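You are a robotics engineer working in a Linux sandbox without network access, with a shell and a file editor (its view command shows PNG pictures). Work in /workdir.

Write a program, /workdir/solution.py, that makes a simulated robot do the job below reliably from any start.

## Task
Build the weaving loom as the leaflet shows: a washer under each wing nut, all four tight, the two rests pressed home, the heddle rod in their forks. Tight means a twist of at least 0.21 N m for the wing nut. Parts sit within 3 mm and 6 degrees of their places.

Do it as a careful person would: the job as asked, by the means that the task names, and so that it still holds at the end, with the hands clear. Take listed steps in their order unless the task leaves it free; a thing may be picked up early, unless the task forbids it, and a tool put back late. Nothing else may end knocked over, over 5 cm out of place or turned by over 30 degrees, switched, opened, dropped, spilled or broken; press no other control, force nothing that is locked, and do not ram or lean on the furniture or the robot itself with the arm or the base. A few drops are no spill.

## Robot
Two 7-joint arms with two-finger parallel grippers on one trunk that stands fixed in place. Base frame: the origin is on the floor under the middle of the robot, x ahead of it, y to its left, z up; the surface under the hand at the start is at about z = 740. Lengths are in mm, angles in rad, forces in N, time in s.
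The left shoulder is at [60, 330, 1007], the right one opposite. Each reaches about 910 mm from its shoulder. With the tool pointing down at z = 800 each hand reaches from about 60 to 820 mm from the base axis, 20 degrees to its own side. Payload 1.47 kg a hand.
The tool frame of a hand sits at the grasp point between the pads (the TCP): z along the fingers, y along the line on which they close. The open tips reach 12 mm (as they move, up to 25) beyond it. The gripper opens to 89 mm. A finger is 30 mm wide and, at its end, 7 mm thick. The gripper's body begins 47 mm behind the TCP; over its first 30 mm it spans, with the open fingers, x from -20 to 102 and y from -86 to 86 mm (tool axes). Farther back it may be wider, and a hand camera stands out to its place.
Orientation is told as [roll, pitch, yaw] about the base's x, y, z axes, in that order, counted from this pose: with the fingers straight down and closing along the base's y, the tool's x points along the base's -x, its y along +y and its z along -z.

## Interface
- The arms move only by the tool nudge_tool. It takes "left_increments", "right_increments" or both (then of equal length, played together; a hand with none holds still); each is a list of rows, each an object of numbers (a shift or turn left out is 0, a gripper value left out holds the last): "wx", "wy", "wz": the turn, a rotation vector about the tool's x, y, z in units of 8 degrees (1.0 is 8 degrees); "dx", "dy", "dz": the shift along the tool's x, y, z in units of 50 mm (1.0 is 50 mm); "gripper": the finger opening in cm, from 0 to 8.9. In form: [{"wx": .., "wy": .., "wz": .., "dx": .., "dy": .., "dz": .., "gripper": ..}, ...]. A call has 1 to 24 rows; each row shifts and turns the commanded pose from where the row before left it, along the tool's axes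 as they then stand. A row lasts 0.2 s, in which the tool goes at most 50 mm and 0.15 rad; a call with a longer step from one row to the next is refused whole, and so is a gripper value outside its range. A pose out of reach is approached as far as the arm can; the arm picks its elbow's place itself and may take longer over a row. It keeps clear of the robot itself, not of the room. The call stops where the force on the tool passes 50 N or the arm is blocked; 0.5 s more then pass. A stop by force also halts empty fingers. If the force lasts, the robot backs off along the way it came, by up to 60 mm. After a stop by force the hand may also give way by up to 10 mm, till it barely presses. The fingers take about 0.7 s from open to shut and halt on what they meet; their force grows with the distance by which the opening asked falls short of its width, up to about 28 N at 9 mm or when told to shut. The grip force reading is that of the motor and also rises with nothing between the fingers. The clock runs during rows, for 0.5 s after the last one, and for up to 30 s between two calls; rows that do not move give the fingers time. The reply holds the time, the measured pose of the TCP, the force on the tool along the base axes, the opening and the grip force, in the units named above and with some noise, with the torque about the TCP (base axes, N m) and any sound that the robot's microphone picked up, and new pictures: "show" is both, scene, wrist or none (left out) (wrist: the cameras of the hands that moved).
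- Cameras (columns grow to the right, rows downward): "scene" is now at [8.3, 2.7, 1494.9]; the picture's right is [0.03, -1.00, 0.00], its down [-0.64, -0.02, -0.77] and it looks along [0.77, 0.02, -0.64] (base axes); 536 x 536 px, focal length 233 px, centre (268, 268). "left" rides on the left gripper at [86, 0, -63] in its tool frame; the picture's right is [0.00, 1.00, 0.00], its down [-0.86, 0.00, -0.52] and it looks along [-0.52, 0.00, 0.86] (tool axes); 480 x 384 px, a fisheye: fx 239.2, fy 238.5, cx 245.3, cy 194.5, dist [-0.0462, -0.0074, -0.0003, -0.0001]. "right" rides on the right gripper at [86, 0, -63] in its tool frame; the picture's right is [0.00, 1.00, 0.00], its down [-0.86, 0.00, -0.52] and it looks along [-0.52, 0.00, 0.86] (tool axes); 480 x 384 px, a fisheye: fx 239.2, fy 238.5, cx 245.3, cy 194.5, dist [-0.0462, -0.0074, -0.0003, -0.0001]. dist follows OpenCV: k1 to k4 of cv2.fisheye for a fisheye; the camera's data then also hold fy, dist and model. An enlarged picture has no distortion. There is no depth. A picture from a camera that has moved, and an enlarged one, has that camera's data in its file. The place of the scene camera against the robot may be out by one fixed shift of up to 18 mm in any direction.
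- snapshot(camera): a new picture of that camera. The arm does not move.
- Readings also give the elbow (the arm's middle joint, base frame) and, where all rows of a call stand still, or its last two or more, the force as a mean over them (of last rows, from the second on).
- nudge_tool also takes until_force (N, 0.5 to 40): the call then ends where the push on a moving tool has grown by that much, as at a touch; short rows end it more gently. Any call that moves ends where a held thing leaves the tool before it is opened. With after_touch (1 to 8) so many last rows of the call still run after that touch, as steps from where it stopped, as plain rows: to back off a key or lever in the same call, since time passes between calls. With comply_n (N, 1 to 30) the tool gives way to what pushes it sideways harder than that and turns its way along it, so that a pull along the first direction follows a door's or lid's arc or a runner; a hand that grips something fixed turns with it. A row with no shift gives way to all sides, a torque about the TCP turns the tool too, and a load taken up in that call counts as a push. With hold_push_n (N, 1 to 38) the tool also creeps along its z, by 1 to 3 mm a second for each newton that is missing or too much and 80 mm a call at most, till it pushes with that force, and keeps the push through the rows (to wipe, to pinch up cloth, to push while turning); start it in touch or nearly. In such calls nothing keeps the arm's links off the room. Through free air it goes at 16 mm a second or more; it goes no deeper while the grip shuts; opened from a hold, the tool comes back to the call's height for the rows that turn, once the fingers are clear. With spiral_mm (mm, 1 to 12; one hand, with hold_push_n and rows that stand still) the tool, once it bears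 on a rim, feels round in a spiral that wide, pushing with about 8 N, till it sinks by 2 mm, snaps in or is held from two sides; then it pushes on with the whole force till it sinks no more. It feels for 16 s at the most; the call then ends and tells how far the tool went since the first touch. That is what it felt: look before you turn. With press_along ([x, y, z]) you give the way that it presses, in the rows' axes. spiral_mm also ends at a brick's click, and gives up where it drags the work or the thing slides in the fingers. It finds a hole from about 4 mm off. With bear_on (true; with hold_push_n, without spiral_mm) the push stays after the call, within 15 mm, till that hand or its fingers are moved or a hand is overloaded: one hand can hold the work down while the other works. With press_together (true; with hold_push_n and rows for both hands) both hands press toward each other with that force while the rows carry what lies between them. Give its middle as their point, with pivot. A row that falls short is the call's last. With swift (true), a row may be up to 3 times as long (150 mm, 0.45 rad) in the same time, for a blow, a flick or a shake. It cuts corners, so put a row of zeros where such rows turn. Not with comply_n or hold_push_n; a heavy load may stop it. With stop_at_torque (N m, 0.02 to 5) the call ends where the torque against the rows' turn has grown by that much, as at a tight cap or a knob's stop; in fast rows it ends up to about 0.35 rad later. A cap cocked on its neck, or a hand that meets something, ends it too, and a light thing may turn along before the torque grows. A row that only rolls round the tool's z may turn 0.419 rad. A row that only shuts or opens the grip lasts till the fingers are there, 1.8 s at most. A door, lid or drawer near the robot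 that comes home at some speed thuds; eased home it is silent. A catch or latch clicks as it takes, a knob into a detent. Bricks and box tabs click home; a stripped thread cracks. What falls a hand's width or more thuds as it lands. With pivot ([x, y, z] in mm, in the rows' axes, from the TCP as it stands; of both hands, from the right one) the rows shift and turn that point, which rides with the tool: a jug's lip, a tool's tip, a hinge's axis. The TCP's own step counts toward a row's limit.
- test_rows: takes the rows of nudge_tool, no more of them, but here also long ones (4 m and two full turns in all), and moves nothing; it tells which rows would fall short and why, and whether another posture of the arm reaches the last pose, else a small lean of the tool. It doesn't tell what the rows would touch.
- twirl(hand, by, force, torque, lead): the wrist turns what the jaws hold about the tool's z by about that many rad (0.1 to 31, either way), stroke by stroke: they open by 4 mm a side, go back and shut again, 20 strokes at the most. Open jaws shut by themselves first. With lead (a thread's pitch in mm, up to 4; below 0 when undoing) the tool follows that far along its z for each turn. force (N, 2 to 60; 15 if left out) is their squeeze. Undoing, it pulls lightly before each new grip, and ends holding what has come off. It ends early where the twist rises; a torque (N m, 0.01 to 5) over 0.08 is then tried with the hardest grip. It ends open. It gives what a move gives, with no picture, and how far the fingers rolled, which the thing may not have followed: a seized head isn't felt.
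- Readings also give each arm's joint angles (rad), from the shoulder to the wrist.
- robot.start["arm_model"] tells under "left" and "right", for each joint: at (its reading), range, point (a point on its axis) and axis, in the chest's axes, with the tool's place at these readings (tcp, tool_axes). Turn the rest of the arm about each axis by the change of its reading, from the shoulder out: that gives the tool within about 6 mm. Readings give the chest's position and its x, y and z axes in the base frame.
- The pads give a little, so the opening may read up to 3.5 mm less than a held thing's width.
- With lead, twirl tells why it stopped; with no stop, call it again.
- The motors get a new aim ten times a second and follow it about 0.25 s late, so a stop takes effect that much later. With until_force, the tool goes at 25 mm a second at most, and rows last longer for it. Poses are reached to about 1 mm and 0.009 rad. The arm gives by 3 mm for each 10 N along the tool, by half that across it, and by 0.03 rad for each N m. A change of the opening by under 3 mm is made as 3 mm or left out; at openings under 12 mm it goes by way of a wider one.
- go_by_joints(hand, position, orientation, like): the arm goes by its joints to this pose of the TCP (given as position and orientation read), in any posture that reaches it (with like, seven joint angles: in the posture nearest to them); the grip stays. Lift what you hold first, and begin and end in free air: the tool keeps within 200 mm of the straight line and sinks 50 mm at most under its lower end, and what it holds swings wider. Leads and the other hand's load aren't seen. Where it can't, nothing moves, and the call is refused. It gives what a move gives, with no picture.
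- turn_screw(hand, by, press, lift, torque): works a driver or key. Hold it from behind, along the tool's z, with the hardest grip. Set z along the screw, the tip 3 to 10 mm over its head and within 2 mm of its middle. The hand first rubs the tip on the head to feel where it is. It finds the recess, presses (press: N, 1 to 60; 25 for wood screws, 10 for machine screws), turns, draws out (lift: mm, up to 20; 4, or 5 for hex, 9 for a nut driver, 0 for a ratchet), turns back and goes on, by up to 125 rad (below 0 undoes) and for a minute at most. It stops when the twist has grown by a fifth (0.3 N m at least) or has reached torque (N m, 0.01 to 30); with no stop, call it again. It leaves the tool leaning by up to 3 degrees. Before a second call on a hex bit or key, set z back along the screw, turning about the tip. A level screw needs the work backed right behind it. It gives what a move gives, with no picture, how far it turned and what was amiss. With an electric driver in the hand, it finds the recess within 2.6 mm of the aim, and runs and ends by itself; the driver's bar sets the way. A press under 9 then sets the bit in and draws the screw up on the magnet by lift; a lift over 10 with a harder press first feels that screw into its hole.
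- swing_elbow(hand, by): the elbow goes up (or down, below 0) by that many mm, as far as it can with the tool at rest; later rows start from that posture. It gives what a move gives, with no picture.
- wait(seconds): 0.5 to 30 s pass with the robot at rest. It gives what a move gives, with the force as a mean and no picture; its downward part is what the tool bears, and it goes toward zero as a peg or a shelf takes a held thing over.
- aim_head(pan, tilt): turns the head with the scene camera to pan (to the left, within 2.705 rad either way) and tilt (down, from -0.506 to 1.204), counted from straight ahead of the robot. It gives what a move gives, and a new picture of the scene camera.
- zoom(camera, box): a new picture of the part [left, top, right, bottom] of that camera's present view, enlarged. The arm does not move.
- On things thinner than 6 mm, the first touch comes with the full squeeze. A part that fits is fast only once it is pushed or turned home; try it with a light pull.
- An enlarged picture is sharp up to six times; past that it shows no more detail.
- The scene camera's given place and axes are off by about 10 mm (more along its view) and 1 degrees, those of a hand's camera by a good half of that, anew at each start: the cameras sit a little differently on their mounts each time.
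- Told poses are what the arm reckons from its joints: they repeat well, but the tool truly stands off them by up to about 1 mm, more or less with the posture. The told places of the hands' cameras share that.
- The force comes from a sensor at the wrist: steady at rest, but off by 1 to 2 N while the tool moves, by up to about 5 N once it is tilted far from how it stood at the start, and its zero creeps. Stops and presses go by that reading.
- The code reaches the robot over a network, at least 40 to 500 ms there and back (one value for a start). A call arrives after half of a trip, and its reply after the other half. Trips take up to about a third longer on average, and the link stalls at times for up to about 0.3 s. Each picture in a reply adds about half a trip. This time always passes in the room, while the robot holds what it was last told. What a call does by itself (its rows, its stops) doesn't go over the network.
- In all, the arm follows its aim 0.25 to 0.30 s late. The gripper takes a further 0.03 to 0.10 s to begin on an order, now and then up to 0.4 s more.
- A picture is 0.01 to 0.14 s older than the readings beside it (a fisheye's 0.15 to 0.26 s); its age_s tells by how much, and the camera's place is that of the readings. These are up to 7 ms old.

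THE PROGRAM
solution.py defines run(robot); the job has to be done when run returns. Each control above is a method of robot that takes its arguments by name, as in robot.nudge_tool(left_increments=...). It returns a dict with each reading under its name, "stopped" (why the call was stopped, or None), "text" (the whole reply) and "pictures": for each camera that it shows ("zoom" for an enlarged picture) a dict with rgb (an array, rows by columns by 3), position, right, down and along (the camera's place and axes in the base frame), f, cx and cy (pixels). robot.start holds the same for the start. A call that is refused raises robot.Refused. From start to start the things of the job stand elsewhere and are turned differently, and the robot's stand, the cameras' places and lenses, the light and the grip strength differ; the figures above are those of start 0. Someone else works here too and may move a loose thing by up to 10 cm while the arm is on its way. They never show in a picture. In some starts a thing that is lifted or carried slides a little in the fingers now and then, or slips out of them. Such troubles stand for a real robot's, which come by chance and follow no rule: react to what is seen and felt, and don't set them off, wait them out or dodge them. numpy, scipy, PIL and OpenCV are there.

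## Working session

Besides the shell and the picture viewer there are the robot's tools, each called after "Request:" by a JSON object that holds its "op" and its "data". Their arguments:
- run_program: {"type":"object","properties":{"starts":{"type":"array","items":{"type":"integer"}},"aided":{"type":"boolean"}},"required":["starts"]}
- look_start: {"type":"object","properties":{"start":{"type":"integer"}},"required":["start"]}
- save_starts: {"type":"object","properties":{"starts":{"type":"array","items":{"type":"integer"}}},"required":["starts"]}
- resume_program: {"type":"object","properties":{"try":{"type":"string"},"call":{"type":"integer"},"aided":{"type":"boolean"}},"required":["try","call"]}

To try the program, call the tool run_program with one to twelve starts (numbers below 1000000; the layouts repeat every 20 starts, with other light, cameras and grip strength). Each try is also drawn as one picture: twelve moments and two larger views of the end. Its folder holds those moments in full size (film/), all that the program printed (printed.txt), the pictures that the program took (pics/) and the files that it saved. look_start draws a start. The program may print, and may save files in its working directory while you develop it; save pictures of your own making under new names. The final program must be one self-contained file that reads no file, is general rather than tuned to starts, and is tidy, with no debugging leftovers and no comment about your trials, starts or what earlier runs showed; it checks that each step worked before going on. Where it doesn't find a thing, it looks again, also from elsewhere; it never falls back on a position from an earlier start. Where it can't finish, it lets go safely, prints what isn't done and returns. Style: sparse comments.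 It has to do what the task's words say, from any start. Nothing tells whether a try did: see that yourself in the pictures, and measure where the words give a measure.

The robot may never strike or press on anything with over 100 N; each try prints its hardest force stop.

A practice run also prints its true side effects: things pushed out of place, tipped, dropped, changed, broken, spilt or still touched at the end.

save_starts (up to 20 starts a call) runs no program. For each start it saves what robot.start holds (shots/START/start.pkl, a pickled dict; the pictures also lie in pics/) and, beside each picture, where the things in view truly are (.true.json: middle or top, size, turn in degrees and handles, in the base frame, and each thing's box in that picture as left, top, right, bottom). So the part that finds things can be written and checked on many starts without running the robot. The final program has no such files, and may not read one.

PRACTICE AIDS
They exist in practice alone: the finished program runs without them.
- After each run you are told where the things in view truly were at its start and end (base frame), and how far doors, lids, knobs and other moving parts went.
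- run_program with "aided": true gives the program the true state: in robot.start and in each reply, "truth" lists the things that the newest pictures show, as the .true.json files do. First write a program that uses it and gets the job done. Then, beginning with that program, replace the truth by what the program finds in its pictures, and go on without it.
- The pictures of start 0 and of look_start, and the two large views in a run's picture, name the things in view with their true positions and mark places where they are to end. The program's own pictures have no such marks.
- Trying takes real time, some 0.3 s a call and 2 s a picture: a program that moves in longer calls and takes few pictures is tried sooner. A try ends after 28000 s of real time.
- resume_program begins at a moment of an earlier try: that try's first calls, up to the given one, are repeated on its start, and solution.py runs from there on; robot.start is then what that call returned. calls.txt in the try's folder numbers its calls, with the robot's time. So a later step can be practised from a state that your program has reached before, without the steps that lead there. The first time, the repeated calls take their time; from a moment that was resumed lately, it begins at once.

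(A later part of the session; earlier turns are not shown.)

```bash
cd /workdir && cat plan.py
```

```text
from hand import *
from collections import Counter, namedtuple
from itertools import islice, product

PAD_HALF, PAD_INSET, INSIDE_EDGE = 14.5, 1.4, 3.0
Carry = namedtuple('Carry', 'cost thing hand grip tool opening grasp goal release')


def both(*values):
    return (0.0,) + tuple(s * v for v in values for s in (1, -1))


def either_way(T):
    return [(0.0, T), (0.0, T @ HALF)]


def frames(R, places):
    T = np.tile(frame(R), (len(places), 1, 1))
    T[:, :3, 3] = places
    return T


def distance(boxes, P):
    """The least distance, along an axis, of these points from these boxes."""
    return min([np.maximum(b[:, 0] - P, P - b[:, 1]).max(1).min() for b in boxes]) if len(P) else np.inf


class Grip:
    """A way to hold a kind: the pads close along axis on an anchor, which lies one of these margins inside them."""

    def __init__(self, axis, width, anchors, margins, pitches=(0.0,), rolls=(0.0,), floor=1.5, cost=0.0, slack=14, aside=None):
        self.axis, self.width, self.floor, self.slack = axis, width, floor, slack
        self.anchors = np.array(anchors, float)
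        self.turns = [(turn([0, p, 0]), turn([r, 0, 0]), cost + 1.6 * abs(p) + 8 * abs(r)) for p, r in product(pitches, rolls)]
        seats = np.array([(x, m) for m in margins for x in aside or both(7.0, PAD_HALF - m)])
        self.seats = np.c_[seats[:, 0], np.zeros(len(seats)), tip_depth(width) - PAD_INSET - seats[:, 1]]
        self.seat_costs = 2 * (1 - seats[:, 1] / margins[0]) ** 2 + 0.6 * (seats[:, 0] / 12) ** 4
        tips = np.vstack([p[p[:, 2] > 0] for p in finger_parts(width)[:2]])
        tips = np.vstack([tips[np.abs(tips[:, 1]) > width / 2 + 3], box(range(-9, 10, 3), both(width / 2 + 4)[1:], [tip_depth(width)])])
        body = np.vstack([box(*b) for b in hand_boxes(width + slack)[:4]])
        self.lows = np.vstack([tips, body])
        self.heights = np.r_[np.full(len(tips), floor), np.full(len(body), 5.0)]

    def poses(self, T):
        """Costs, tool poses, and those poses square to the thing, as it sits once the pads have closed."""
        anchors = apply(T, self.anchors)[:, None]
        costs = (np.linalg.norm(self.anchors - self.anchors[0], axis=1)[:, None] / 40 + self.seat_costs).ravel()
        for sign, (pitch, roll, cost) in product((1, -1), self.turns):
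            y = sign * T[:3, :3] @ self.axis
            z = unit(y[2] * y - UP)
            square = np.stack([np.cross(y, z), y, z], 1) @ pitch
            if abs(y[2]) < 0.7 and abs((square @ roll)[2, 1]) < 0.6:
                yield (costs + cost,) + tuple(frames(R, (anchors - self.seats @ R.T).reshape(-1, 3)) for R in (square @ roll, square))


def bar_grip(width, height, margins):
    return Grip(Y, width, [(x, 0, height) for x in both(25, 50, 70)], margins, both(0.15, 0.3, 0.45), both(0.1, 0.2, 0.3))


LEANS = both(0.15, 0.3, 0.45, 0.6, 0.75, 0.9, 1.05, 1.17)
NUT_WINGS = Grip(Y, 2.5, [(0, 0, 14.5)], [3.8])
NUT_ENDS = Grip(UP, nut.size[2], [nut.middle], [5, 3.5, 2.5], both(0.2), both(0.15, 0.3, 0.45), floor=0.3)
OVER_EDGE = Grip(Y, 16, [(0, 0, 0.8)], [3.0], aside=(21.0,), slack=16, cost=-4.5)
GRIPS = {
    rail: [bar_grip(32, 10, [5.5, 3, 1])],
    beam: [bar_grip(30, 8, [4.5, 2, 0.5])],
    rod: [bar_grip(22, 0, [6.5, 4.5, 3])],
    washer: [Grip(Y, 18.06, [(0, 0, 0.8)], [3.0, 2.3], both(0.12, 0.25, 0.38, 0.5)), OVER_EDGE],
    nut: [Grip(X, 31.8, [(0, 0, NUT_TIP)], [4, 3, 2.5, 2.1, 1.7], LEANS, both(0.1, 0.2), floor=-0.2, slack=9)],
    rest: [Grip(X, 40, [(0, 0, z) for z in (24, 16, 31)], [7, 5, 4, 3], LEANS, both(0.15), floor=0.8),
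           Grip(Y, 16, [(0, 0, 17)], [7, 4], LEANS, cost=0.3),
           Grip(UP, 50, [(0, 0, 13)], [5, 3], both(0.2), cost=3.0)],
}
LYING = {nut: turn([np.radians(116), 0, 0]), rest: turn([np.pi / 2, 0, 0])}


class Planner:
    def __init__(self, bench, hands):
        self.bench, self.hands = bench, hands
        self.failed = []

    def clear_of_room(self, grip, tools):
        clear = (tools[:, 2, 2] < -0.22) & ((tools[:, 2, :3] @ grip.lows.T - grip.heights).min(1) + tools[:, 2, 3] >= TABLE_Z - 9 * (grip is OVER_EDGE))
        P = grip.lows @ tools[clear, :3, :3].transpose(0, 2, 1) + tools[clear, None, :3, 3]
        clear[clear] = ((P[..., 2] - self.bench.ground(P, 1.5) >= grip.heights) & (P[..., 0] < self.bench.wall)).all(1)
        return clear

    def crowding(self, grip, tool, own, others):
        """A cost for how little room the hand has there, and the opening that suits it; None if it has no room."""
        back = inv(tool)
        own, others = apply(back, own), apply(back, others)
        others = others[(np.abs(others - [35, 0, -50]) < [80, 90, 110]).all(1)]
        for slack, cost in ((grip.slack, 0.0), (8, 0.3), (5.5, 1.0)):
            boxes = hand_boxes(grip.width + slack)
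            fingers = boxes[[5, 6, 8, 9]]
            fingers[0, 1, 0], fingers[2, 1, 1] = grip.width / 2, -grip.width / 2
            fingers[[0, 2], 2, 1] = tip_depth(grip.width)
            near = min(distance(fingers, others), distance(boxes[[0, 1, 2, 3, 4, 7, 10]], np.vstack([own, others])) - 3)
            if near > (3.0 if slack > 6 else 0.8):
                return cost + 0.3 * max(3 - near, 0), grip.width + slack
        return None

    def strain(self, hand, tool, load=None):
        """A cost for how hard the pose is on the arm; None if it is out of reach or the arm would touch something."""
        cramped = tool[0, 3] < 315 and tool[2, 2] < -0.85
        q = hand.arm.posture(tool, -40 * cramped) if hand.arm.slack(tool) > 7 else None
        if q is None:
            return None
        centres, radii = hand.arm.balls(q)
        centres += tool[:3, 3] - hand.arm.forward(q)[0][:3, 3]
        room = min((centres[:, 2] - radii - self.bench.ground(centres, 40)).min(), (self.bench.wall - centres[:, 0] - radii).min())
        low = centres[:, 2] - radii < SWING_Z
        if low.any():
            room = min([room] + [(t.gap(centres[low]) - radii[low]).min() for t in self.bench.things if t is not load]
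                       + [(600 + centres[low, 1] - self.bench.board[1, 3] - radii[low]).min()])
        if room < 12:
            return None
        tried = sum(h is hand and angle_of(T[:3, :3].T @ tool[:3, :3]) < 0.2 and np.linalg.norm((T - tool)[:3, 3]) < 15 for h, T in self.failed)
        return (max(25 - hand.arm.slack(tool), 0) / 25 + max(abs(q[6]) - 2.4, 0) + max(30 - room, 0) / 30
                + 0.05 * np.abs(q - LIKED).sum() + 1.2 * tried + cramped)

    def surroundings(self, thing, place):
        rim = apply(self.bench.board, RIM) if self.bench.ground(place) < BOARD_Z else np.zeros((1, 3))
        return np.vstack([t.points for t in self.bench.near(place, 260, [thing])] + [rim])

    def carries(self, thing, T, goals, grips, hands=None, limit=np.inf):
        """The cheapest way to take the thing at T and bring it to one of the (cost, pose) goals with one grip."""
        picks = []
        for grip in grips if goals else ():
            for costs, tools, squares in grip.poses(T):
                picks += [(costs[k], grip, tools[k], squares[k]) for k in np.flatnonzero(self.clear_of_room(grip, tools))]
        points = thing.kind.points[::3]
        others = self.surroundings(thing, T[:3, 3])
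        goal_costs, poses = np.array([g[0] for g in goals]), np.array([g[1] for g in goals])
        around, best = {}, None
        for cost, grip, tool, square in sorted(picks, key=lambda p: p[0]):
            if cost + goal_costs.min() >= limit - 0.5:
                break
            ends = poses @ inv(T) @ square
            end_costs = goal_costs + 0.5 * np.arccos(np.clip(-ends[:, 2, 2], -1, 1))
            ks = np.flatnonzero(self.clear_of_room(grip, ends) & (cost + end_costs < limit))
            room = self.crowding(grip, tool, apply(T, points), others) if len(ks) else None
            for hand in (hands or self.hands) if room else ():
                near = ks[hand.arm.slack(ends[ks]) > 7]
                strain = self.strain(hand, tool) if len(near) else None
                if strain is None:
                    continue
                there = inv(hand.aim) @ tool
                so_far = cost + room[0] + strain + 0.5 * (angle_of(there[:3, :3]) > 0.3 or np.linalg.norm(there[:3, 3]) > 120)
                for k in near[np.argsort(end_costs[near])]:
                    if so_far + end_costs[k] >= limit - 0.2:
                        break
                    strain = self.strain(hand, ends[k], thing)
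                    if strain is not None and so_far + end_costs[k] + strain < limit:
                        if k not in around:
                            around[k] = self.surroundings(thing, poses[k][:3, 3])
                        release = self.crowding(grip, ends[k], apply(poses[k], points), around[k])
                        total = so_far + end_costs[k] + strain + release[0] if release else np.inf
                        if total < limit:
                            best, limit = Carry(total, thing, hand, grip, tool, room[1], inv(square) @ T, poses[k], release[1]), total
        return best

    def laid(self, kind, R, place):
        """The pose with these axes that has the middle over the place and the lowest point on the ground."""
        T = frame(R, np.r_[place[:2], 0] - R @ kind.middle)
        return lifted(T, self.bench.ground(place) - apply(T, kind.shape.V)[:, 2].min())

    def free_places(self, count, thing=None):
        """Bare places on the table before the board, the handiest first."""
        long = thing is not None and thing.kind.radius > 60
        places = apply(self.bench.board, grid([-235, -275, -315, -355], np.arange(-400, 401, 50.0), 0).reshape(-1, 3))
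        reach = np.linspace(-1, 1, 15)[:, None] * Y * (thing.kind.radius if long else 30)
        others = [t for t in self.bench.things if t is not thing or not long]
        handy = [440, thing.middle[1] if long else 0]
        free = []
        for p in sorted(places, key=lambda p: np.linalg.norm(p[:2] - handy)):
            if (len(free) < count and p[0] > 310 and all(np.linalg.norm(p - other) > 70 for other in free)
                    and min(t.gap(p + reach).min() for t in others) > (45 if long else 60)):
                free.append(p)
        return free

    def resting_poses(self, thing, count):
        """Poses on bare places in which the thing lies steadily."""
        if thing.kind is washer:
            places = [apply(self.bench.board, [x, STRIP_Y, STRIP_H]) for x in np.arange(-120, 61, 30.0)]
            return [frame(self.bench.board[:3, :3], p) for p in places
                    if np.linalg.norm(thing.middle - p) > 20 and all(t.gap(p)[0] > 18 for t in self.bench.all(washer) if t is not thing)]
        if thing.kind in LYING:
            turns = [rz(a) @ LYING[thing.kind] for a in np.arange(8) * np.pi / 4]
        else:
            turns = [rz(np.pi / 2)]
        return [self.laid(thing.kind, R, p) for p in self.free_places(count, thing) for R in turns]

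    def resting_goals(self, thing):
        return [goal for T in self.resting_poses(thing, 3) for goal in either_way(T)]

    def level_goals(self):
        """Poses on a bare place in which a wing nut lies on its side."""
        return [(0.0, self.laid(nut, rz(yaw) @ turn([s * np.pi / 2, 0, 0]), p)) for p in self.free_places(2)
                for yaw in np.arange(8) * np.pi / 4 for s in (1, -1)]

    def upright_goals(self):
        """Poses on a bare place from which a wing nut that is let go comes to stand on its foot."""
        return [(2 * tilt ** 2, self.laid(nut, rz(yaw) @ turn([tilt, 0, 0]), p)) for p in self.free_places(5)
                for yaw in np.arange(12) * np.pi / 6 for tilt in both(0.3, 0.45, 0.56, 0.65, 0.72)]

    def cheapest(self, things, goals_of, grips, limit=np.inf):
        best = None
        for thing in things:
            best = self.carries(thing, thing.T, goals_of(thing), grips, limit=best.cost if best else limit) or best
        return best

    def first_carry(self, things, goals, grips):
        """A carry of one of the things to a goal, else to a place from which one is possible; and whether it is the former."""
        def stops(thing):
            found = []
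            for T in self.resting_poses(thing, 3):
                onward = self.carries(thing, T, goals, grips, limit=7) if len(found) < 12 else None
                found += [(onward.cost + 1.5, T @ way) for way in (np.eye(4), HALF)] if onward else []
            return found

        direct = self.cheapest(things, lambda thing: goals, grips, 9)
        if direct and direct.cost < 5.5:
            return direct, True
        stop = self.cheapest(things, stops, GRIPS[things[0].kind], direct.cost if direct else 14)
        return (stop, False) if stop else (direct, True)

    def has_room(self, thing, T):
        """Whether the hand could come straight down around the thing at T."""
        grip, own, others = GRIPS[thing.kind][0], apply(T, thing.kind.points[::3]), self.surroundings(thing, T[:3, 3])
        return any(self.crowding(grip, tool, own, others) for _, tools, _ in islice(grip.poses(T), 1)
                   for tool in tools[self.clear_of_room(grip, tools)])

    def slides(self, thing):
        """Cost, direction and length of the slides that would bring the thing into the open."""
        points, others = thing.points[::3], self.bench.near(thing.middle, 110, [thing])
        on_table = self.bench.ground(thing.middle) < BOARD_Z

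        def outside(P):
            return (np.abs(apply(inv(self.bench.board), P)[:, :2]) - [180, 440]).max(1)

        def gap(P):
            return min([t.gap(P).min() for t in others] + [outside(P).min() if on_table else 25, 25])

        for yaw, length in product(np.arange(16) * np.pi / 8, (20, 40, 60)):
            d = rz(yaw) @ X
            gaps, after = [gap(points + s * d) for s in np.linspace(0, length, 7)], points + length * d
            settled = outside(after).min() > 20 or not on_table and outside(after).max() < -5
            if min(gaps) > min(gaps[0], 1) - 1.5 and after[:, 0].max() < self.bench.wall - 40 and settled:
                ends = (self.laid(thing.kind, rz(a) @ thing.T[:3, :3], thing.middle + length * d) for a in both(0.5))
                yield length / (80 if on_table else 40) + d[0] * length / 60 - gaps[-1] / 10 - 1.5 * sum(self.has_room(thing, T) for T in ends), d, length

    def push(self, things):
        """The best stroke by which the shut fingers push a thing: its cost, thing, hand, first touch, direction and length."""
        boxes, sole, best = hand_boxes(0), box((-16, 16), (-7, 7), (0,)), None
        slides = [(*slide, thing) for thing in things for slide in self.slides(thing)]
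        for (cost, d, length, thing), quarter, aside in product(sorted(slides, key=lambda s: s[0]), range(4), both(5, 10)):
            cost += abs(aside) / (20, 10)[quarter % 2 == 0] + 0.3 * (quarter % 2 == 0)
            if best and cost > best[0] - 0.3:
                continue
            R, points = pointing(np.arctan2(d[1], d[0]) + quarter * np.pi / 2), thing.points[::3]
            line = thing.middle + aside * np.cross(UP, d) + np.arange(-70, length + 1, 2.0)[:, None] * d
            floor = self.bench.ground((line[15:, None] + sole @ R.T).reshape(-1, 3), 2).max()
            tools = frames(R, line * [1, 1, 0] + (floor + 0.8 + tip_depth(0)) * UP)
            gaps = np.array([distance(boxes, apply(inv(T), points)) for T in tools[:36]])
            k = (gaps < 0).argmax()
            touch = shifted(tools[k - 1], gaps[k - 1] * d)
            for strain, hand in self.strokes(thing, shifted(touch, -5 * d), d, length + 5, floor + 0.5) if k >= 3 else ():
                if best is None or cost + strain < best[0]:
                    best = cost + strain, thing, hand, touch, d, length
        return best

    def strokes(self, thing, start, d, length, floor):
        """The strain for each hand that can go so far with shut fingers, clear of all that stands higher than the floor."""
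        others = self.surroundings(thing, thing.middle + length / 2 * d)
        stroke = [shifted(start, s * d) for s in np.linspace(0, length, int(abs(length) / 8) + 2)]
        if min(distance(hand_boxes(0), apply(inv(T), others[others[:, 2] > floor])) for T in stroke) >= 2:
            for hand in self.hands:
                strains = [self.strain(hand, T) for T in (stroke[0], stroke[-1])]
                if None not in strains:
                    yield max(strains), hand

    def drags_to_edge(self, thing):
        """Cost, direction and length of the first drags that lead a flat washer to overhang the edge of what it lies on."""
        def free(start, d, first, last, half):
            lane = np.vstack([grid(np.arange(first, last, 4.0), np.linspace(-half, half, 7), z).reshape(-1, 3) for z in (2, 28)])
            return not self.bench.solid(start + lane @ heading(d).T, [thing]).any()

        def borne(start, d):
            return steps[self.bench.solid(start - 2.5 * UP + steps[:, None] * d, [thing]).argmin()]

        steps = np.r_[np.arange(0, 30, 0.2), np.arange(30, 1200, 3)]
        ways = [heading(self.bench.bearer(thing).T[:3, 0]) @ rz(k * np.pi / 4) @ X for k in range(8)]
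        for e, first in [(X, 0)] + list(product(ways, (25, 60, 110, 180))):
            start = thing.middle + first * e
            if first and (start[0] < 340 or 0 < borne(thing.middle, e) < first + 8 or not free(thing.middle, e, 8, first + 18, 10)):
                continue
            for d in ways[::2]:
                edge = borne(start, d)
                pinch = frame(pointing(np.arctan2(-d[1], -d[0])), start + (edge + 18) * d + 21 * UP)
                if (edge and free(start, d, 8, edge, 10 if first else 8) and free(start, d, edge - 5, edge + 40, 30)
                        and any(self.strain(hand, pinch) is not None for hand in self.hands)):
                    length = edge - INSIDE_EDGE if edge < 22 else min(edge - 12, 200)
                    yield ((first + edge) / 100 + 1, e, first) if first else (edge / 100, d, length)

    def drag(self, thing, ways):
        """The best of these drags under the shut finger tips: its hand, first pose, direction and length."""
        best, least = None, np.inf
        seats = [(0, 0), (8, 0), (-8, 0), (0, 6.5), (0, -6.5)]
        for (cost, d, length), quarter, seat in product(sorted(ways, key=lambda way: way[0]), (2, 0, 1, 3), seats):
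            cost += 0.5 * any(seat) + 0.2 * (quarter % 2)
            R = pointing(np.arctan2(d[1], d[0]) + quarter * np.pi / 2)
            tool = frame(R, thing.middle + R @ [*seat, -WASHER_H / 2 - tip_depth(0)])
            for strain, hand in self.strokes(thing, tool, d, length, thing.middle[2] + 1) if cost < least - 0.1 else ():
                if cost + strain / 4 < least:
                    best, least = (hand, tool, d, length), cost + strain / 4
        return best
```

```bash
cd /workdir && cat work.py
```

```text
from plan import *

AROUND_NUT, DRAG_N = 42, 8


def righted(thing):
    """Its pose once it has rocked onto its foot."""
    rim = frame(p=thing.points[thing.points[:, 2].argmin()])
    rock = turn(unit(np.cross(thing.T[:3, 2], UP)) * np.arccos(min(thing.T[2, 2], 1)))
    return rim @ frame(rock) @ inv(rim) @ thing.T


class Worker:
    """Finds, takes and puts down things with either hand."""

    def __init__(self, robot):
        self.robot, self.state = robot, dict(robot.start)
        self.hands = [Hand(robot, self.state, name) for name in ('left', 'right')]
        self.busy = list(self.hands)
        self.bench = self.planner = self.carry = None
        self.surveys, self.strictness = 0, 1.0

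    def park(self, hand):
        hand.travel(frame(pointing(0, 0.1), [380, 520 * hand.side, 980]), self.bench.wall if self.bench else np.inf)

    def go(self, hand, goal, **how):
        for other in self.busy:
            if other is not hand:
                self.park(other)
        self.busy = [hand]
        try:
            hand.travel(goal, self.bench.wall, **how)
        except Refusal:
            if hand.load:
                self.planner.failed.append((hand, self.carry.goal @ inv(self.carry.grasp)))
            raise

    def prepare(self):
        try:
            self.bench = Bench([View(picture) for picture in self.state['pictures'].values()])
        except Trouble:
            views = []
            for hand in self.hands:
                hand.travel(frame(pointing(0, 0.2), [480, 280 * hand.side, 1080]))
                views.append(hand.view(self.robot.snapshot(camera=hand.name)['pictures'][hand.name]))
            self.bench = Bench(views)
        self.planner = Planner(self.bench, self.hands)
        for hand in self.hands:
            hand.study_fingers()
        self.busy, views = [], []
        for hand in self.hands:
            middle = apply(self.bench.board, [-70, 330 * hand.side, 0])
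            self.go(hand, hand.above(hand.eye_pose(middle, 2.2 * hand.side, 200), 0), opening=89)
            side = [hand.look(middle + [x, 0, 0], 130) for x in (-40, 160)]
            tiles = self.overview(hand, 0)
            board = refine(side + tiles, BOARD, self.bench.board, [20, 20, 0, 0, 0, 3], 25, step=12)[0]
            hand.fix, self.bench.holders.T, _ = hand.fit_mount(hand.fix, 5, [side, tiles], board)
            hand.cast = self.bench.cast(tiles)
            for view in tiles:
                view.T, view.cast = view.told @ hand.fix, hand.cast
            views += tiles
        self.take_stock(views)

    def overview(self, hand, variant):
        """Enlarged pictures of the hand's half of the table; each variant is taken from another place."""
        x, y, yaw = ((-130, 250, 0), (-180, 150, 0.7), (-150, 330, -0.7))[variant % 3]
        place = apply(self.bench.board, [x, y * hand.side, 310])
        self.go(hand, hand.above(frame(pointing(yaw * hand.side, 0.2), place), 0), opening=89)
        return [hand.look(apply(self.bench.board, [x, y * hand.side, 0]), 125) for x in (-290, -70, 110) for y in (110, 330, 520)]

    def survey(self):
        self.surveys += 1
        self.take_stock([view for hand in self.hands for view in self.overview(hand, self.surveys)])

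    def take_stock(self, views):
        bench = self.bench
        bench.things = [t for t in bench.things if t.built]
        for kind in (rail, beam, rod, nut, rest, washer):
            bench.search(views, kind, kind.count - len(bench.all(kind)), bench.board[:2, 3] - [420, 560], (600, 1170))

    def pictures_of(self, hand, thing):
        if thing.kind.radius < 60:
            return [hand.look(thing.points, 9)]
        along = thing.kind.points[:, 0]
        return [hand.look(thing.points[s * along > 20], 8) for s in (1, -1)]

    def inspect(self, hand, thing):
        """Measures where a loose thing lies from where the hand is."""
        bench, views = self.bench, self.pictures_of(hand, thing)
        if thing.kind in LYING:
            found, sure = bench.best_pose(views, thing.kind, thing.middle, [thing], guesses=[thing.T])
            T, good = found.T, sure > (0.25 if same_turn(found.T[:3, :3], thing.T[:3, :3], 0.15) else 0.4) * self.strictness
        else:
            T, met = bench.close_pose(views, thing)
            good = met > 0.55 * self.strictness
        if not good:
            raise Lost(f'a {thing.kind.name} is not where it was')
        thing.T, thing.studied = T, True

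    def stand_over(self, point, height):
        """Brings a hand's camera so high over the point, and gives that hand."""
        stands = [(min(hand.arm.slack(T), 60) + 20 * (hand in self.busy) - 18 * abs(yaw), hand, hand.above(T, 0))
                  for hand, yaw in product(self.hands, both(0.7, 1.4, 2.1)) for T in [hand.eye_pose(point + 25 * rz(yaw) @ X, yaw, height)]]
        for _, hand, stand in sorted(stands, key=lambda s: -s[0]):
            if hand.arm.posture(stand) is not None:
                break
        self.go(hand, stand, opening=89)
        return hand

    def study(self, thing):
        """Looks closely, from two sides, at a small thing and those of its kind next to it."""
        bench, kind = self.bench, thing.kind
        group = [t for t in bench.all(kind, built=False) if not t.studied and np.linalg.norm(t.middle - thing.middle) < 2 * kind.radius]
        points = np.vstack([t.points for t in group])
        hand = self.stand_over(points.mean(0), 160)
        views = [hand.look(points, 0.6 * kind.radius)]
        aside = max((hand.aim @ frame(p=70 * s * Y) for s in (1, -1)), key=hand.arm.slack)
        hand.insist(hand.move(hand.above(aside, 0), pause=2))
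        views.append(hand.look(points, 0.6 * kind.radius))
        bench.things = [t for t in bench.things if t not in group]
        found = bench.search(views, kind, len(group), points.min(0)[:2] - 15, np.ptp(points, axis=0)[:2] + 30)
        for t in found:
            guesses = [old.T for old in (t, *group) if np.linalg.norm(old.middle - t.middle) < kind.radius]
            better, sure = bench.best_pose(views, kind, t.middle, [t], guesses=guesses)
            t.T, t.studied = better.T, sure > 0.25 * self.strictness
        if sum(t.studied for t in found) < len(group):
            raise Lost(f'a {kind.name} is not where it was')

    def regard(self, hand):
        """Measures how the load sits in the hand."""
        thing, views = hand.load, self.pictures_of(hand, hand.load)
        thing.T = views[0].tool @ hand.grasp
        T, met = self.bench.held_pose(views, thing, hand.opening < 5)
        if met < 0.55 * self.strictness:
            raise Lost(f'the {thing.kind.name} is not to be seen in the hand')
        thing.T, hand.grasp = T, inv(views[0].tool) @ T

    def lower(self, hand, goal, beyond=0.0, force=3.5):
        """Goes down to the pose, slowly at last, and stops at a touch; tells how far above the pose it ends."""
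        end = shifted(hand.aim, goal[:3, 3] - hand.pose[:3, 3])
        slow = lifted(end, min(4, hand.aim[2, 3] - end[2, 3]))
        hand.follow(hand.way(hand.aim, slow, 10) + hand.way(slow, lifted(end, -beyond), 1), until_force=force)
        return hand.pose[2, 3] - goal[2, 3]

    def ease_in(self, hand, goal, short, force):
        """Lowers the load to the pose, feeling around where it bears on a rim; tells whether it ends less than so short."""
        axes, centre = heading(hand.aim[:3, 0]), apply(goal, hand.grasp[:3, 3])
        ways = [np.r_[s * axes[:, k], 0, 0, 0] for k in (0, 1) for s in (1, -1, 0)]
        ways += [np.r_[0, 0, 0, 0, 0, 2 * s] for s in (1, -1, 0) if hand.load.kind is rest]
        for width in (0, 1.5, 2.5):
            if width:
                pressed = frame(p=-centre) @ lifted(hand.aim, -1.0)
                poses = [nudged(frame(p=centre), width * way) @ pressed for way in ways]
                hand.move(*(T for T in poses for _ in range(2)), until_force=15)
            if self.lower(hand, goal, 0.5, force) < short:
                return True
        return False

    def caught(self, hand):
        """Lifts the load a little; where the frame comes up with it, sets it down again and tells so."""
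        start = hand.pose
        hand.move(lifted(hand.aim, 8), step=2, pause=6)
        if hand.borne[2] > -0.6:
            return False
        self.lower(hand, start, 1.0)
        return True

    def snagged(self, hand):
        """Whether the load hangs on what is built."""
        near = self.bench.near(hand.load.middle, 30, [self.bench.holders])
        return hand.load.kind in LYING and any(t.built for t in near) and self.caught(hand)

    def line_up(self, hand, goal, height, within=0.35, **how):
        """Goes to that height straight above the pose, exactly; with a load it stops at a touch."""
        over = lifted(goal, height)
        hand.insist(hand.move(over, pause=1, **(dict(step=10, until_force=6) if hand.load else how)))
        hand.settle(over, within, hand.load.kind.radius if hand.load else 30)

    def rise(self, hand, height):
        goal = hand.above(hand.aim, height)
        for _ in range(4):
            first = lifted(hand.aim, min(10, height))
            stopped = hand.follow(hand.way(hand.aim, first, 4) + hand.way(first, goal, 20), pause=2)
            if not stopped:
                break
        hand.insist(stopped)

    def approach(self, carry):
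        """Looks at the thing from above its grip; gives the same carry for where it truly lies, if there is one."""
        hand, thing = carry.hand, carry.thing
        self.go(hand, hand.above(carry.tool, 70 if thing.kind.radius > 60 else 42), opening=carry.opening)
        self.inspect(hand, thing)
        exact = self.planner.carries(thing, thing.T, either_way(carry.goal), [carry.grip], [hand], carry.cost + 3)
        if exact and angle_of(exact.tool[:3, :3].T @ carry.tool[:3, :3]) < 0.4 and np.linalg.norm((exact.tool - carry.tool)[:3, 3]) < 60:
            return exact
        self.planner.failed.append((hand, carry.tool))
        return None

    def clasp(self, carry):
        """Goes down around the thing and grips it; tells whether that worked."""
        hand, grip = carry.hand, carry.grip
        self.line_up(hand, carry.tool, 35, openings={0: carry.opening})
        tips = apply(carry.tool, grip.lows)
        grounded = (tips[:, 2] - self.bench.ground(tips, 1.5)).min() < 0.8
        for other in self.bench.near(carry.thing.middle, carry.thing.kind.radius + 5):
            other.studied &= other.gap(carry.thing.points).min() > 4
        height = self.lower(hand, carry.tool, 2.0 * grounded)
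        if height < 2.5:
            if grounded and height < 0.5:
                hand.shift(1.5 * UP, pause=1)
            if grip is OVER_EDGE:
                hand.shift(4.5 * unit((carry.thing.middle - hand.pose[:3, 3]) * [1, 1, 0]), step=0.7, until_force=3)
            hand.grip(max(grip.width - 9, 0))
            if max(grip.width - 4, 1.5) < hand.opening < grip.width + 2:
                self.carry = carry
                hand.load, hand.grasp = carry.thing, inv(hand.pose) @ carry.tool @ carry.grasp
                hand.grasp[1, 3] = carry.grasp[1, 3]
                return True
            hand.grip(carry.opening)
        self.planner.failed.append((hand, carry.tool))
        self.rise(hand, 45)
        return False

    def take(self, carry):
        """Lifts the thing; gives the carry as it turned out, or None if the grip failed."""
        carry = self.approach(carry)
        if not (carry and self.clasp(carry)):
            return None
        if self.snagged(carry.hand):
            self.let_go(carry.hand, carry.opening)
            raise Lost(f'a {carry.thing.kind.name} is fast on the frame')
        self.rise(carry.hand, 45)
        self.regard(carry.hand)
        return carry

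    def let_go(self, hand, opening, height=50):
        hand.load = None
        hand.grip(opening)
        self.rise(hand, height)

    def put(self, carry, within=0.8):
        """Sets the load down at the carry's goal and sees how it lies."""
        hand, thing = carry.hand, carry.thing
        planned = carry.goal @ inv(carry.grasp)
        self.go(hand, hand.above(planned, 35))
        self.regard(hand)
        tool = carry.goal @ inv(hand.grasp)
        if thing.kind in LYING:
            held, within = planned @ hand.grasp, 3
            tool = shifted(planned, (self.planner.laid(thing.kind, held[:3, :3], apply(carry.goal, thing.kind.middle)) - held)[:3, 3])
        self.line_up(hand, tool, 10, within)
        beyond = 0.7 if thing.kind is nut else 2.0
        if self.lower(hand, tool, beyond) > 6 and self.lower(hand, tool, beyond, 7) > (9 if thing.kind in LYING else 6):
            raise Trouble(f'something is in the way of the {thing.kind.name}')
        self.let_go(hand, carry.release)
        if thing.kind is nut and thing.T[2, 2] > 0.6:
            thing.T = righted(thing)
        try:
            self.inspect(hand, thing)
        except Lost:
            if thing.kind not in LYING:
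                raise
            thing.studied = False

    def put_back(self, hand):
        """Sets the load down where it was taken, or failing that where it is."""
        try:
            if self.snagged(hand):
                self.let_go(hand, self.carry.opening)
            elif hand.pose[2, 3] > self.carry.tool[2, 3] + 3:
                self.go(hand, hand.above(self.carry.tool, 45))
                hand.insist(hand.move(lifted(self.carry.tool, 30)))
        except Trouble as trouble:
            print(trouble)
        if hand.load:
            P = hand.load.points
            self.lower(hand, lifted(hand.pose, -(P[:, 2] - self.bench.ground(P)).min()), 2.0)
            self.let_go(hand, self.carry.opening)

    def put_aside(self, thing):
        self.put(self.fetch(thing.kind, self.planner.resting_goals(thing), suits=lambda t: t is thing))

    def make_room(self, things):
        """Moves one of the things, none of which can be gripped as needed, into the open, or moves what hems them in."""
        planner = self.planner
        carry = things[0].kind is nut and planner.cheapest(things, lambda thing: planner.level_goals(), [NUT_ENDS], 8)
        for distance in (45, 90):
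            stroke = None if carry or distance < 90 or things[0].kind is washer else planner.push(things)
            for kind in LYING:
                if not carry and not (stroke and stroke[0] < -2.5):
                    near = self.loose(kind, lambda t: t not in things and min(t.gap(thing.middle)[0] for thing in things) < distance)
                    carry = planner.cheapest(near, planner.resting_goals, GRIPS[kind])
        if carry:
            carry = self.take(carry)
            return carry and self.put(carry)
        if stroke is None:
            raise Trouble(f'there is no way to take a {things[0].kind.name}')
        self.push(*stroke[1:])

    def edge_out(self, thing):
        """Draws a washer that lies flat toward an edge, over which its rim can be pinched."""
        self.drag(thing, self.planner.drags_to_edge(thing))

    def find_flat(self, hand, thing):
        """Measures where a flat washer lies against the edges around it."""
        bench, view = self.bench, hand.look(thing.middle, 40)
        bench.measure_edges(view, thing)
        bench.things.remove(thing)
        found = bench.search([view], washer, 1, thing.middle[:2] - 35, (70, 70))
        if not found:
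            raise Lost('a washer is not where it was')
        bench.things[-1] = thing
        thing.T, thing.studied = frame(thing.T[:3, :3], found[0].T[:3, 3]), True

    def drag(self, thing, ways):
        stroke = self.planner.drag(thing, ways)
        if stroke is None:
            raise Trouble('a washer lies flat and cannot be brought to an edge')
        hand, tool, d, length = stroke
        thing.T = frame(heading(d), thing.T[:3, 3])
        if length < 0.5:
            return
        self.go(hand, hand.above(tool, 45), opening=0)
        self.line_up(hand, tool, 8, 0.5)
        hand.rest()
        hand.in_air = hand.felt
        if self.lower(hand, tool, 2.5, 2.5) < 2.5:
            hand.rub(DRAG_N, length * d)
            thing.T = shifted(thing.T, length * d)
        else:
            self.planner.failed.append((hand, tool))
        self.rise(hand, 50)
        hand.grip(AROUND_NUT)
        self.find_flat(hand, thing)

    def push(self, thing, hand, touch, d, length):
        start = shifted(touch, -5 * d)
        self.go(hand, hand.above(start, 45), opening=0)
        self.line_up(hand, start, 40, 0.6)
        self.planner.failed.append((hand, start))
        if self.lower(hand, start, force=2.5) < 2:
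            hand.shift((length - (hand.pose - touch)[:3, 3] @ d) * d, step=4, until_force=10)
            thing.T = shifted(thing.T, max((hand.pose - touch)[:3, 3] @ d, 0) * d)
            hand.shift(-4 * d)
        self.rise(hand, 45)
        for other in self.bench.near(thing.middle, 50):
            other.studied = False

    def loose(self, kind, suits=lambda thing: True):
        """The loose things of a kind; those that may lie in any way have been looked at closely."""
        while kind in LYING and any(not t.studied for t in self.bench.all(kind, built=False)):
            self.study(next(t for t in self.bench.all(kind, built=False) if not t.studied))
        return [t for t in self.bench.all(kind, built=False) if suits(t)]

    def fetch(self, kind, goals, grips=None, suits=lambda thing: True):
        """Ends with a thing of the kind in a hand, in a grip that suits one of the (cost, pose) goals."""
        for _ in range(10):
            things = self.loose(kind, suits)
            if not things:
                raise Lost(f'a {kind.name} is missing')
            carry, final = self.planner.first_carry(things, goals, grips or GRIPS[kind])
            if carry is None:
                flat = [t for t in things if kind is washer and abs(t.T[2, 3] - BOARD_Z - STRIP_H) > 3]
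                if flat and not flat[0].studied:
                    self.find_flat(self.stand_over(flat[0].middle, 140), flat[0])
                self.edge_out(flat[0]) if flat else self.make_room(things)
                continue
            carry = self.take(carry)
            if carry and final:
                return carry
            if carry:
                self.put(carry)
        raise Trouble(f'a {kind.name} could not be taken')
```

```bash
cd /workdir && sed -n 1,330p job.py
```

```text
from work import *

BEAM_TOP = RAIL_H + BEAM_H
CORNERS = np.array([(s * HOLE_X, t * STUD_X, STUD_TOP) for s in (1, -1) for t in (1, -1)])
PLACES = [(kind, slot) for kind in (rail, beam, washer, nut, rest, rod) for slot in range(kind.count)]
PINCH_Z = 11 + tip_depth(2.5)
SNUG, TIGHT, TWIST_PER_RAD, HOLD_DOWN = 0.11, 0.35, 0.5, 26
PATIENCE_S = 3300


def any_way(place):
    return [(0.0, frame(rz(a), place)) for a in np.arange(12) * np.pi / 6]


def upright(thing):
    return thing.T[2, 2] > 0.98


class Frame(Worker):
    """Keeps track of what is built. The site has the rails along its y; slots count from far to near and from left to right."""

    site = checked = None

    def mounted(self, kind, slot):
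        return next((t for t in self.bench.all(kind, built=True) if t.slot == slot), None)

    def built(self):
        return [t for t in self.bench.things[1:] if t.built]

    def tight_nuts(self):
        return [t for t in self.bench.all(nut) if t.fast]

    @property
    def stage(self):
        return len(self.built()), len(self.tight_nuts())

    def mount(self, thing, slot):
        thing.built, thing.slot = True, slot
        thing.offset = inv(self.place(thing.kind, slot)) @ thing.T

    def stud_tops(self):
        return np.array([top for side in (0, 1) for top in
                         sorted(apply(self.mounted(rail, side).T, [(s * STUD_X, 0, STUD_TOP) for s in (1, -1)]), key=lambda p: -p[1])])

    def place(self, kind, slot):
        """Where a part belongs, as the rails lie now."""
        if kind is rail:
            return self.site @ frame(p=(HOLE_X, -HOLE_X)[slot] * X) @ QUARTER
        if kind is rest:
            return self.mounted(rail, slot).T @ frame(p=RAIL_H * UP)
        tops = self.stud_tops()
        if kind in (washer, nut):
            return frame(p=tops[slot] + (BEAM_TOP + WASHER_H * (kind is nut) - STUD_TOP) * UP)
        a, b = tops[[slot, slot + 2]] if kind is beam else (tops[:2].mean(0), tops[2:].mean(0))
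        return frame(heading(a - b), (a + b) / 2 + (RAIL_H + 28 * (kind is rod) - STUD_TOP) * UP)

    def follow_rails(self, poses):
        """Puts the rails at these poses, and the site and all that is built on them to suit."""
        for side, T in enumerate(poses):
            self.mounted(rail, side).T = T
        tops = self.stud_tops()
        self.site = frame(heading(tops[0] - tops[1]), np.r_[tops[:2, :2].mean(0), BOARD_Z]) @ inv(QUARTER) @ frame(p=-HOLE_X * X)
        for t in self.built():
            t.T = t.T if t.kind is rail else self.place(t.kind, t.slot) @ t.offset

    def framed(self):
        return len(self.bench.all(beam, built=True)) == 2

    def layout(self):
        """The middle and the yaw of the two rails, and how far the near one lies to the left of the far one."""
        far, near = (self.mounted(rail, side).T for side in (0, 1))
        yaw = np.mean([wrap(yaw_of(T) - np.pi / 2, np.pi) for T in (far, near)])
        return np.r_[(far + near)[:2, 3] / 2, yaw, (near - far)[:3, 3] @ rz(yaw) @ Y]

    def lay_out(self, x, y, yaw, shear):
        poses = [frame(rz(yaw), [x, y, BOARD_Z]) @ frame(p=[s * HOLE_X, -s * shear / 2, 0]) @ QUARTER for s in (1, -1)]
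        self.follow_rails([nearer_way(T, self.mounted(rail, side).T) for side, T in enumerate(poses)])

    def locate(self, views):
        """Finds the frame by its colours, wherever it was pushed."""
        best, rng, layers = self.layout(), np.random.default_rng(0), []
        corner, across = best[:2] - 320, np.linspace(-1, 1, 4)
        on_rails = [(s * HOLE_X + 15 * u, v) for s in (1, -1) for u in across for v in np.linspace(-95, 95, 11)]
        on_beams = [(u, (STUD_X, -STUD_X)[t.slot] + 14 * v) for t in self.bench.all(beam, built=True)
                    for u in np.linspace(-109, 109, 11) for v in across]
        for kind, points, z in ((rail, on_rails, 0), (rail, on_rails, RAIL_H), (beam, on_beams, RAIL_H), (beam, on_beams, BEAM_TOP)):
            P = grid(*(np.arange(c, c + 640, 2.0) for c in corner), BOARD_Z + z)
            layers.append((top_view(views, P, lambda view, Q: evidence(view, kind, Q, [])), *np.transpose(points)))

        def scores(trials):
            x, y, yaw, shear = trials.T[..., None]
            found = []
            for level, u, v in layers:
                at = x + 1j * y + np.exp(1j * yaw) * (u + 1j * (v - shear * u / (2 * HOLE_X)))
                found.append(sample(level, (np.stack([at.imag, at.real], -1) - corner[::-1]) / 2))
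            return np.hstack(found).mean(1)

        for width in (60, 60, 60, 25, 25, 10, 10, 4, 4, 1.5):
            trials = np.vstack([best, best + rng.normal(size=(1500, 4)) * [width, width, width / 250, min(width, 5)]])
            best = trials[scores(trials).argmax()]
        if scores(best[None])[0] < 0.25:
            raise Lost('the frame is not in sight')
        self.lay_out(*best)

    def refit(self, views, point, reach=4.0, around=45):
        """Moves the rails to suit these views of what lies around the point, the last view most closely."""
        if self.framed():
            self.lay_out(*self.layout())
        rails = [self.mounted(rail, side).T for side in (0, 1)]
        rails = [frame(rz(yaw_of(T)), np.r_[T[:2, 3], BOARD_Z]) for T in rails]
        centre, axes = frame(p=point), self.site[:3, :3]
        shares = [(T[:3, 3] - point) @ axes[:, 0] / (2 * HOLE_X) for T in rails]
        near = self.bench.near(point, around + 45)
        parts = [t for t in near if t in self.built() and t.kind is not nut and t.gap(point)[0] < around]
        sights = [[v.behind([t for t in near if t is not own]) for v in views] for own in parts]
        askew = [(v.tool - views[-1].tool)[:3, 1] for v in views]

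        def move(x):
            whole = nudged(centre, np.r_[x[:3], 0, 0, x[3]]) @ inv(centre)
            self.follow_rails([whole @ nudged(T, share * np.r_[axes[:, :2] @ x[4:6], 0, 0, x[6]]) for T, share in zip(rails, shares)])

        def place(x):
            move(x)
            play = {beam: np.r_[x[8:10], 0], washer: np.r_[x[10:12], 0]}
            return [(v, t.kind.shape, shifted(t.T, play.get(t.kind, 0) + x[7] * by))
                    for t, sight in zip(parts, sights) for v, by in zip(sight, askew)]

        loose = 0.4 if self.framed() else reach
        best, most = np.zeros(12), 0.35 * self.strictness
        for wide, tinted in ((reach, 0.6), (reach, 0), (3 * reach, 0.6)):
            x, met = fit(place, [wide, wide, 1.2, 0.4 * wide, loose, wide, loose, 0.7, 0.6, 0.6, 0.3, 0.3], wide, rounds=8, tinted=tinted)
            best, most = (x, met) if met > most + 0.05 else (best, most)
            if most > 0.7:
                break
        move(best)
        if not best.any():
            raise Lost('the frame is not where it was')

    def gauge(self, views, kind, slot):
        """The pose of a part at that place in these views, or None if they show none."""
        known, home = self.mounted(kind, slot), self.place(kind, slot)
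        if kind is nut:
            starts, spread, reach = [lifted(home, h) @ frame(rz(k * np.pi / 6)) for h in (1.5, 6) for k in range(6)], [0.3, 0.3, 3, 0, 0, 20], 3
        elif kind is rest:
            starts, spread, reach = [lifted(home, h) for h in (0, 4, 8)], [0.5, 0.5, 3, 1, 1, 1], 2
        else:
            starts, spread, reach = [known.T if kind is rail else home], [0.7, 0.7, 0.5, 0, 0, 0.3], 1.5
        T, met = max((self.bench.fit(views, Thing(kind, T), spread, reach, [known], rounds=8, tinted=0) for T in starts), key=lambda f: f[1])
        if kind is nut:
            met = 1.3 * np.sqrt(met * max(agreement(view, Thing(nut, T), []) for view in views))
        return T if met > 0.35 else None

    def covered(self, thing):
        under_nut = thing.kind is washer and self.mounted(nut, thing.slot)
        return under_nut or any(t.middle[2] > thing.middle[2] + 1 and t.gap(thing.points).min() < 2 for t in self.built())

    def audit(self):
        """Looks straight down on the rails: measures them and sees what is on them; gives the parts that are gone."""
        tops = self.stud_tops()
        spots = [tops[0], tops[:2].mean(0), tops[1], tops[3], tops[2:].mean(0), tops[2]]
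        spots = spots if len(self.built()) >= PLACES.index((rest, 0)) else [spots[k] for k in (0, 2, 3, 5)]
        stands = {hand: [hand.eye_pose(spot, (0, 0.5, -0.5)[self.surveys % 3], 135) for spot in spots] for hand in self.hands}
        hand = max(self.hands, key=lambda h: min(h.arm.slack(T) for T in stands[h]))
        self.go(hand, hand.above(stands[hand][0], 0), opening=89)
        views = []
        for spot, stand in zip(spots, stands[hand]):
            hand.insist(hand.move(hand.above(stand, 0), pause=2))
            views.append(hand.look(spot - 20 * UP, 42))
        self.refit(views, self.site[:3, 3], 4, 200)
        gone = [t for t in self.built() if not t.fast and not self.covered(t) and self.gauge(views, t.kind, t.slot) is None]
        self.bench.things = [t for t in self.bench.things if t not in gone]
        for kind, slot in PLACES[2:]:
            if not self.mounted(kind, slot) and all(self.mounted(*place) for place in PLACES[:PLACES.index((kind, 0))]):
                T = self.gauge(views, kind, slot)
                if T is not None:
                    self.bench.things.append(Thing(kind, T))
                    self.mount(self.bench.things[-1], slot)
        self.checked = self.stage
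        return gone

    def check(self):
        for thing in self.audit():
            raise Lost(f'a {thing.kind.name} is not in its place')

    def take_stock(self, views):
        self.checked = None
        self.bench.things = [t for t in self.bench.things if t.built]
        if self.bench.all(beam):
            self.locate(views)
            self.refit(views, self.site[:3, 3], 4, 200)
        else:
            for thing in self.built():
                thing.T, met = self.bench.fit(views, thing, [4, 4, 0.3, 0.1, 0.1, 2], 4)
                thing.built = met > 0.5
        if len(self.bench.all(rail, built=True)) == 2:
            self.audit()
        super().take_stock(views)


class Loom(Frame):
    """The steps of the job."""

    def begin(self):
        def cost(site):
            x, y = (site[:3, 3] - self.bench.board[:3, 3])[:2]
            blocking = sum(self.in_the_way(t, site) for t in self.bench.things[1:])
            return 0.4 * max(20 - self.slack_at(apply(site, CORNERS)), 0) + blocking + abs(x + 55) / 50 + abs(y - 30) / 200

        self.prepare()
        sites = (self.bench.board @ frame(p=[x, y, 0]) for x in (-68, -62, -55) for y in range(-20, 150, 10))
        self.site = self.first_site = min(sites, key=cost)
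        self.slides = Counter()

    def slack_at(self, tops):
        tools = frames(pointing(0), tops + 35 * UP)
        return np.max([hand.arm.slack(tools) for hand in self.hands], 0).min()

    def in_the_way(self, thing, site):
        return (not thing.built and thing.kind is not rail
                and (np.abs(apply(inv(site), thing.points)[:, :2]) < [HOLE_X + 24, 146]).all(1).any())

    def lay_rail(self):
        """Lays a rail, or first clears one thing out of its way."""
        for kind in {t.kind for t in self.bench.things if self.in_the_way(t, self.site)}:
            self.loose(kind)
        blocking = [t for t in self.bench.things if self.in_the_way(t, self.site)]
        slots = [side for side in (0, 1) if not self.mounted(rail, side)]
        if blocking:
            return self.put_aside(blocking[0])
        if len(self.loose(rail)) < len(slots):
            raise Lost('a rail is missing')
        options = []
        for thing, side in product(self.loose(rail), slots):
            place = Thing(rail, self.place(rail, side))
            if all(place.gap(t.points).min() > 5 for t in self.bench.all(rail) if t is not thing):
                carry = self.planner.carries(thing, thing.T, either_way(place.T), GRIPS[rail])
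                options.append((carry.cost if carry else 99, thing, side))
        if not options:
            return self.put_aside(min(self.loose(rail), key=lambda t: t.middle[0]))
        _, thing, side = min(options, key=lambda o: o[0])
        self.put(self.fetch(rail, either_way(self.place(rail, side)), suits=lambda t: t is thing), 0.35)
        self.mount(thing, side)
        self.site = nearer_way(thing.T, self.place(rail, side)) @ inv(self.place(rail, side)) @ self.site
        self.checked = None

    def askew(self):
        """Whether the near rail lies off its place beside the far one."""
        count, tight = self.stage
        if self.framed():
            share = abs(self.shear()) / (3.5 if count < 9 else {0: 1.6, 1: 2.4}.get(tight, 2.8))
        else:
            share = max(abs(self.shear()) / 3.5, np.abs((apply(inv(self.site), self.stud_tops()) - CORNERS)[2:, 0]).max() / 1.5)
        return share > 1 + self.slides[count] / 8

    def out_of_reach(self):
        count, tight = self.stage
        return self.framed() and tight < 4 and self.slack_at(self.stud_tops()) < 3 - self.slides[count]

    def shear(self):
        """How far the near rail has to move along its length."""
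        return (self.place(rail, 1) - self.mounted(rail, 1).T)[:3, 3] @ self.site[:3, 1]

    def square(self):
        if self.tight_nuts() and not self.out_of_reach():
            self.loosen_nuts()
            self.check()
        self.slide_rail()

    def slide(self, thing, change):
        """Grips a part of the frame and moves it so over the board; gives its pose before that, or None if the grip failed."""
        self.checked = None
        carry = self.planner.carries(thing, thing.T, [(0, thing.T)], GRIPS[thing.kind])
        carry = carry and self.approach(carry)
        if not (carry and self.clasp(carry)):
            return None
        hand, start = carry.hand, thing.T
        self.regard(hand)
        tool = change @ carry.tool @ carry.grasp @ inv(hand.grasp)
        tool = frame(rz(yaw_of(tool @ inv(hand.pose))) @ hand.pose[:3, :3], np.r_[tool[:2, 3], hand.pose[2, 3]])
        hand.insist(hand.move(tool, step=1 + np.linalg.norm(tool - hand.pose) / 20, pause=1))
        hand.settle(tool, 0.3, STUD_X)
        self.let_go(hand, carry.release)
        return start

    def slide_rail(self):
        """Slides the near rail until the frame is square, or with the whole frame until that is within reach."""
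        far, thing = (self.mounted(rail, side) for side in (0, 1))
        change = nearer_way(self.place(rail, 1), thing.T) @ inv(thing.T)
        if self.out_of_reach():
            change = self.first_site @ inv(self.site)
        elif self.framed():
            play = 1.5 * np.sign(self.shear()) * bool(self.bench.all(nut, built=True))
            change = frame(p=(self.shear() + play) * self.site[:3, 1])
        self.slides[self.stage[0]] += 1
        start = self.slide(thing, change)
        if start is not None and self.framed():
            moved = thing.T @ inv(start)
            across = self.site[:3, 0] * ((thing.T - start)[:3, 3] @ self.site[:3, 0])
            drawn = moved @ far.T if self.tight_nuts() else frame(moved[:3, :3] @ far.T[:3, :3], far.T[:3, 3] + across)
            self.follow_rails([drawn, thing.T])

    def edge_out(self, thing):
        """Where the frame hems the washer in, draws that up to a beam and slides the frame over it."""
        u, v, z = apply(inv(self.site), thing.middle)
        if not self.framed() or z > 8 or abs(u) > HOLE_X or abs(v) > STUD_X + 26:
            return super().edge_out(thing)
        along, inner, outer = self.site[:3, 1], STUD_X - 34, STUD_X + 38

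        def shift(side):
            return frame(p=-side * (outer - max(side * v, inner)) * along)

        def cost(side):
            site = shift(side) @ self.site
            off_board = not -90 < (site - self.bench.board)[1, 3] < 280
            return 9 * off_board + sum(self.in_the_way(t, site) for t in self.bench.things if t is not thing) - side * v / 60

        side = min((1, -1), key=cost)
        if side * v < inner - 8:
            return self.drag(thing, [(0, side * along, inner - side * v)])
        handle = self.mounted(beam, int(side > 0))
        start = self.slide(handle, shift(side))
        if start is not None:
            self.follow_rails([shifted(self.mounted(rail, k).T, (handle.T - start)[:3, 3] * [1, 1, 0]) for k in (0, 1)])
            thing.studied = False
            self.check()

    def sight_stud(self, hand, corner, last):
        """Measures a stud from two sides, turning the wrist in between and at last to that angle, and then the load."""
        top, views = self.stud_tops()[corner], []
        for angle in (last - 1.45 * np.sign(last), last):
```

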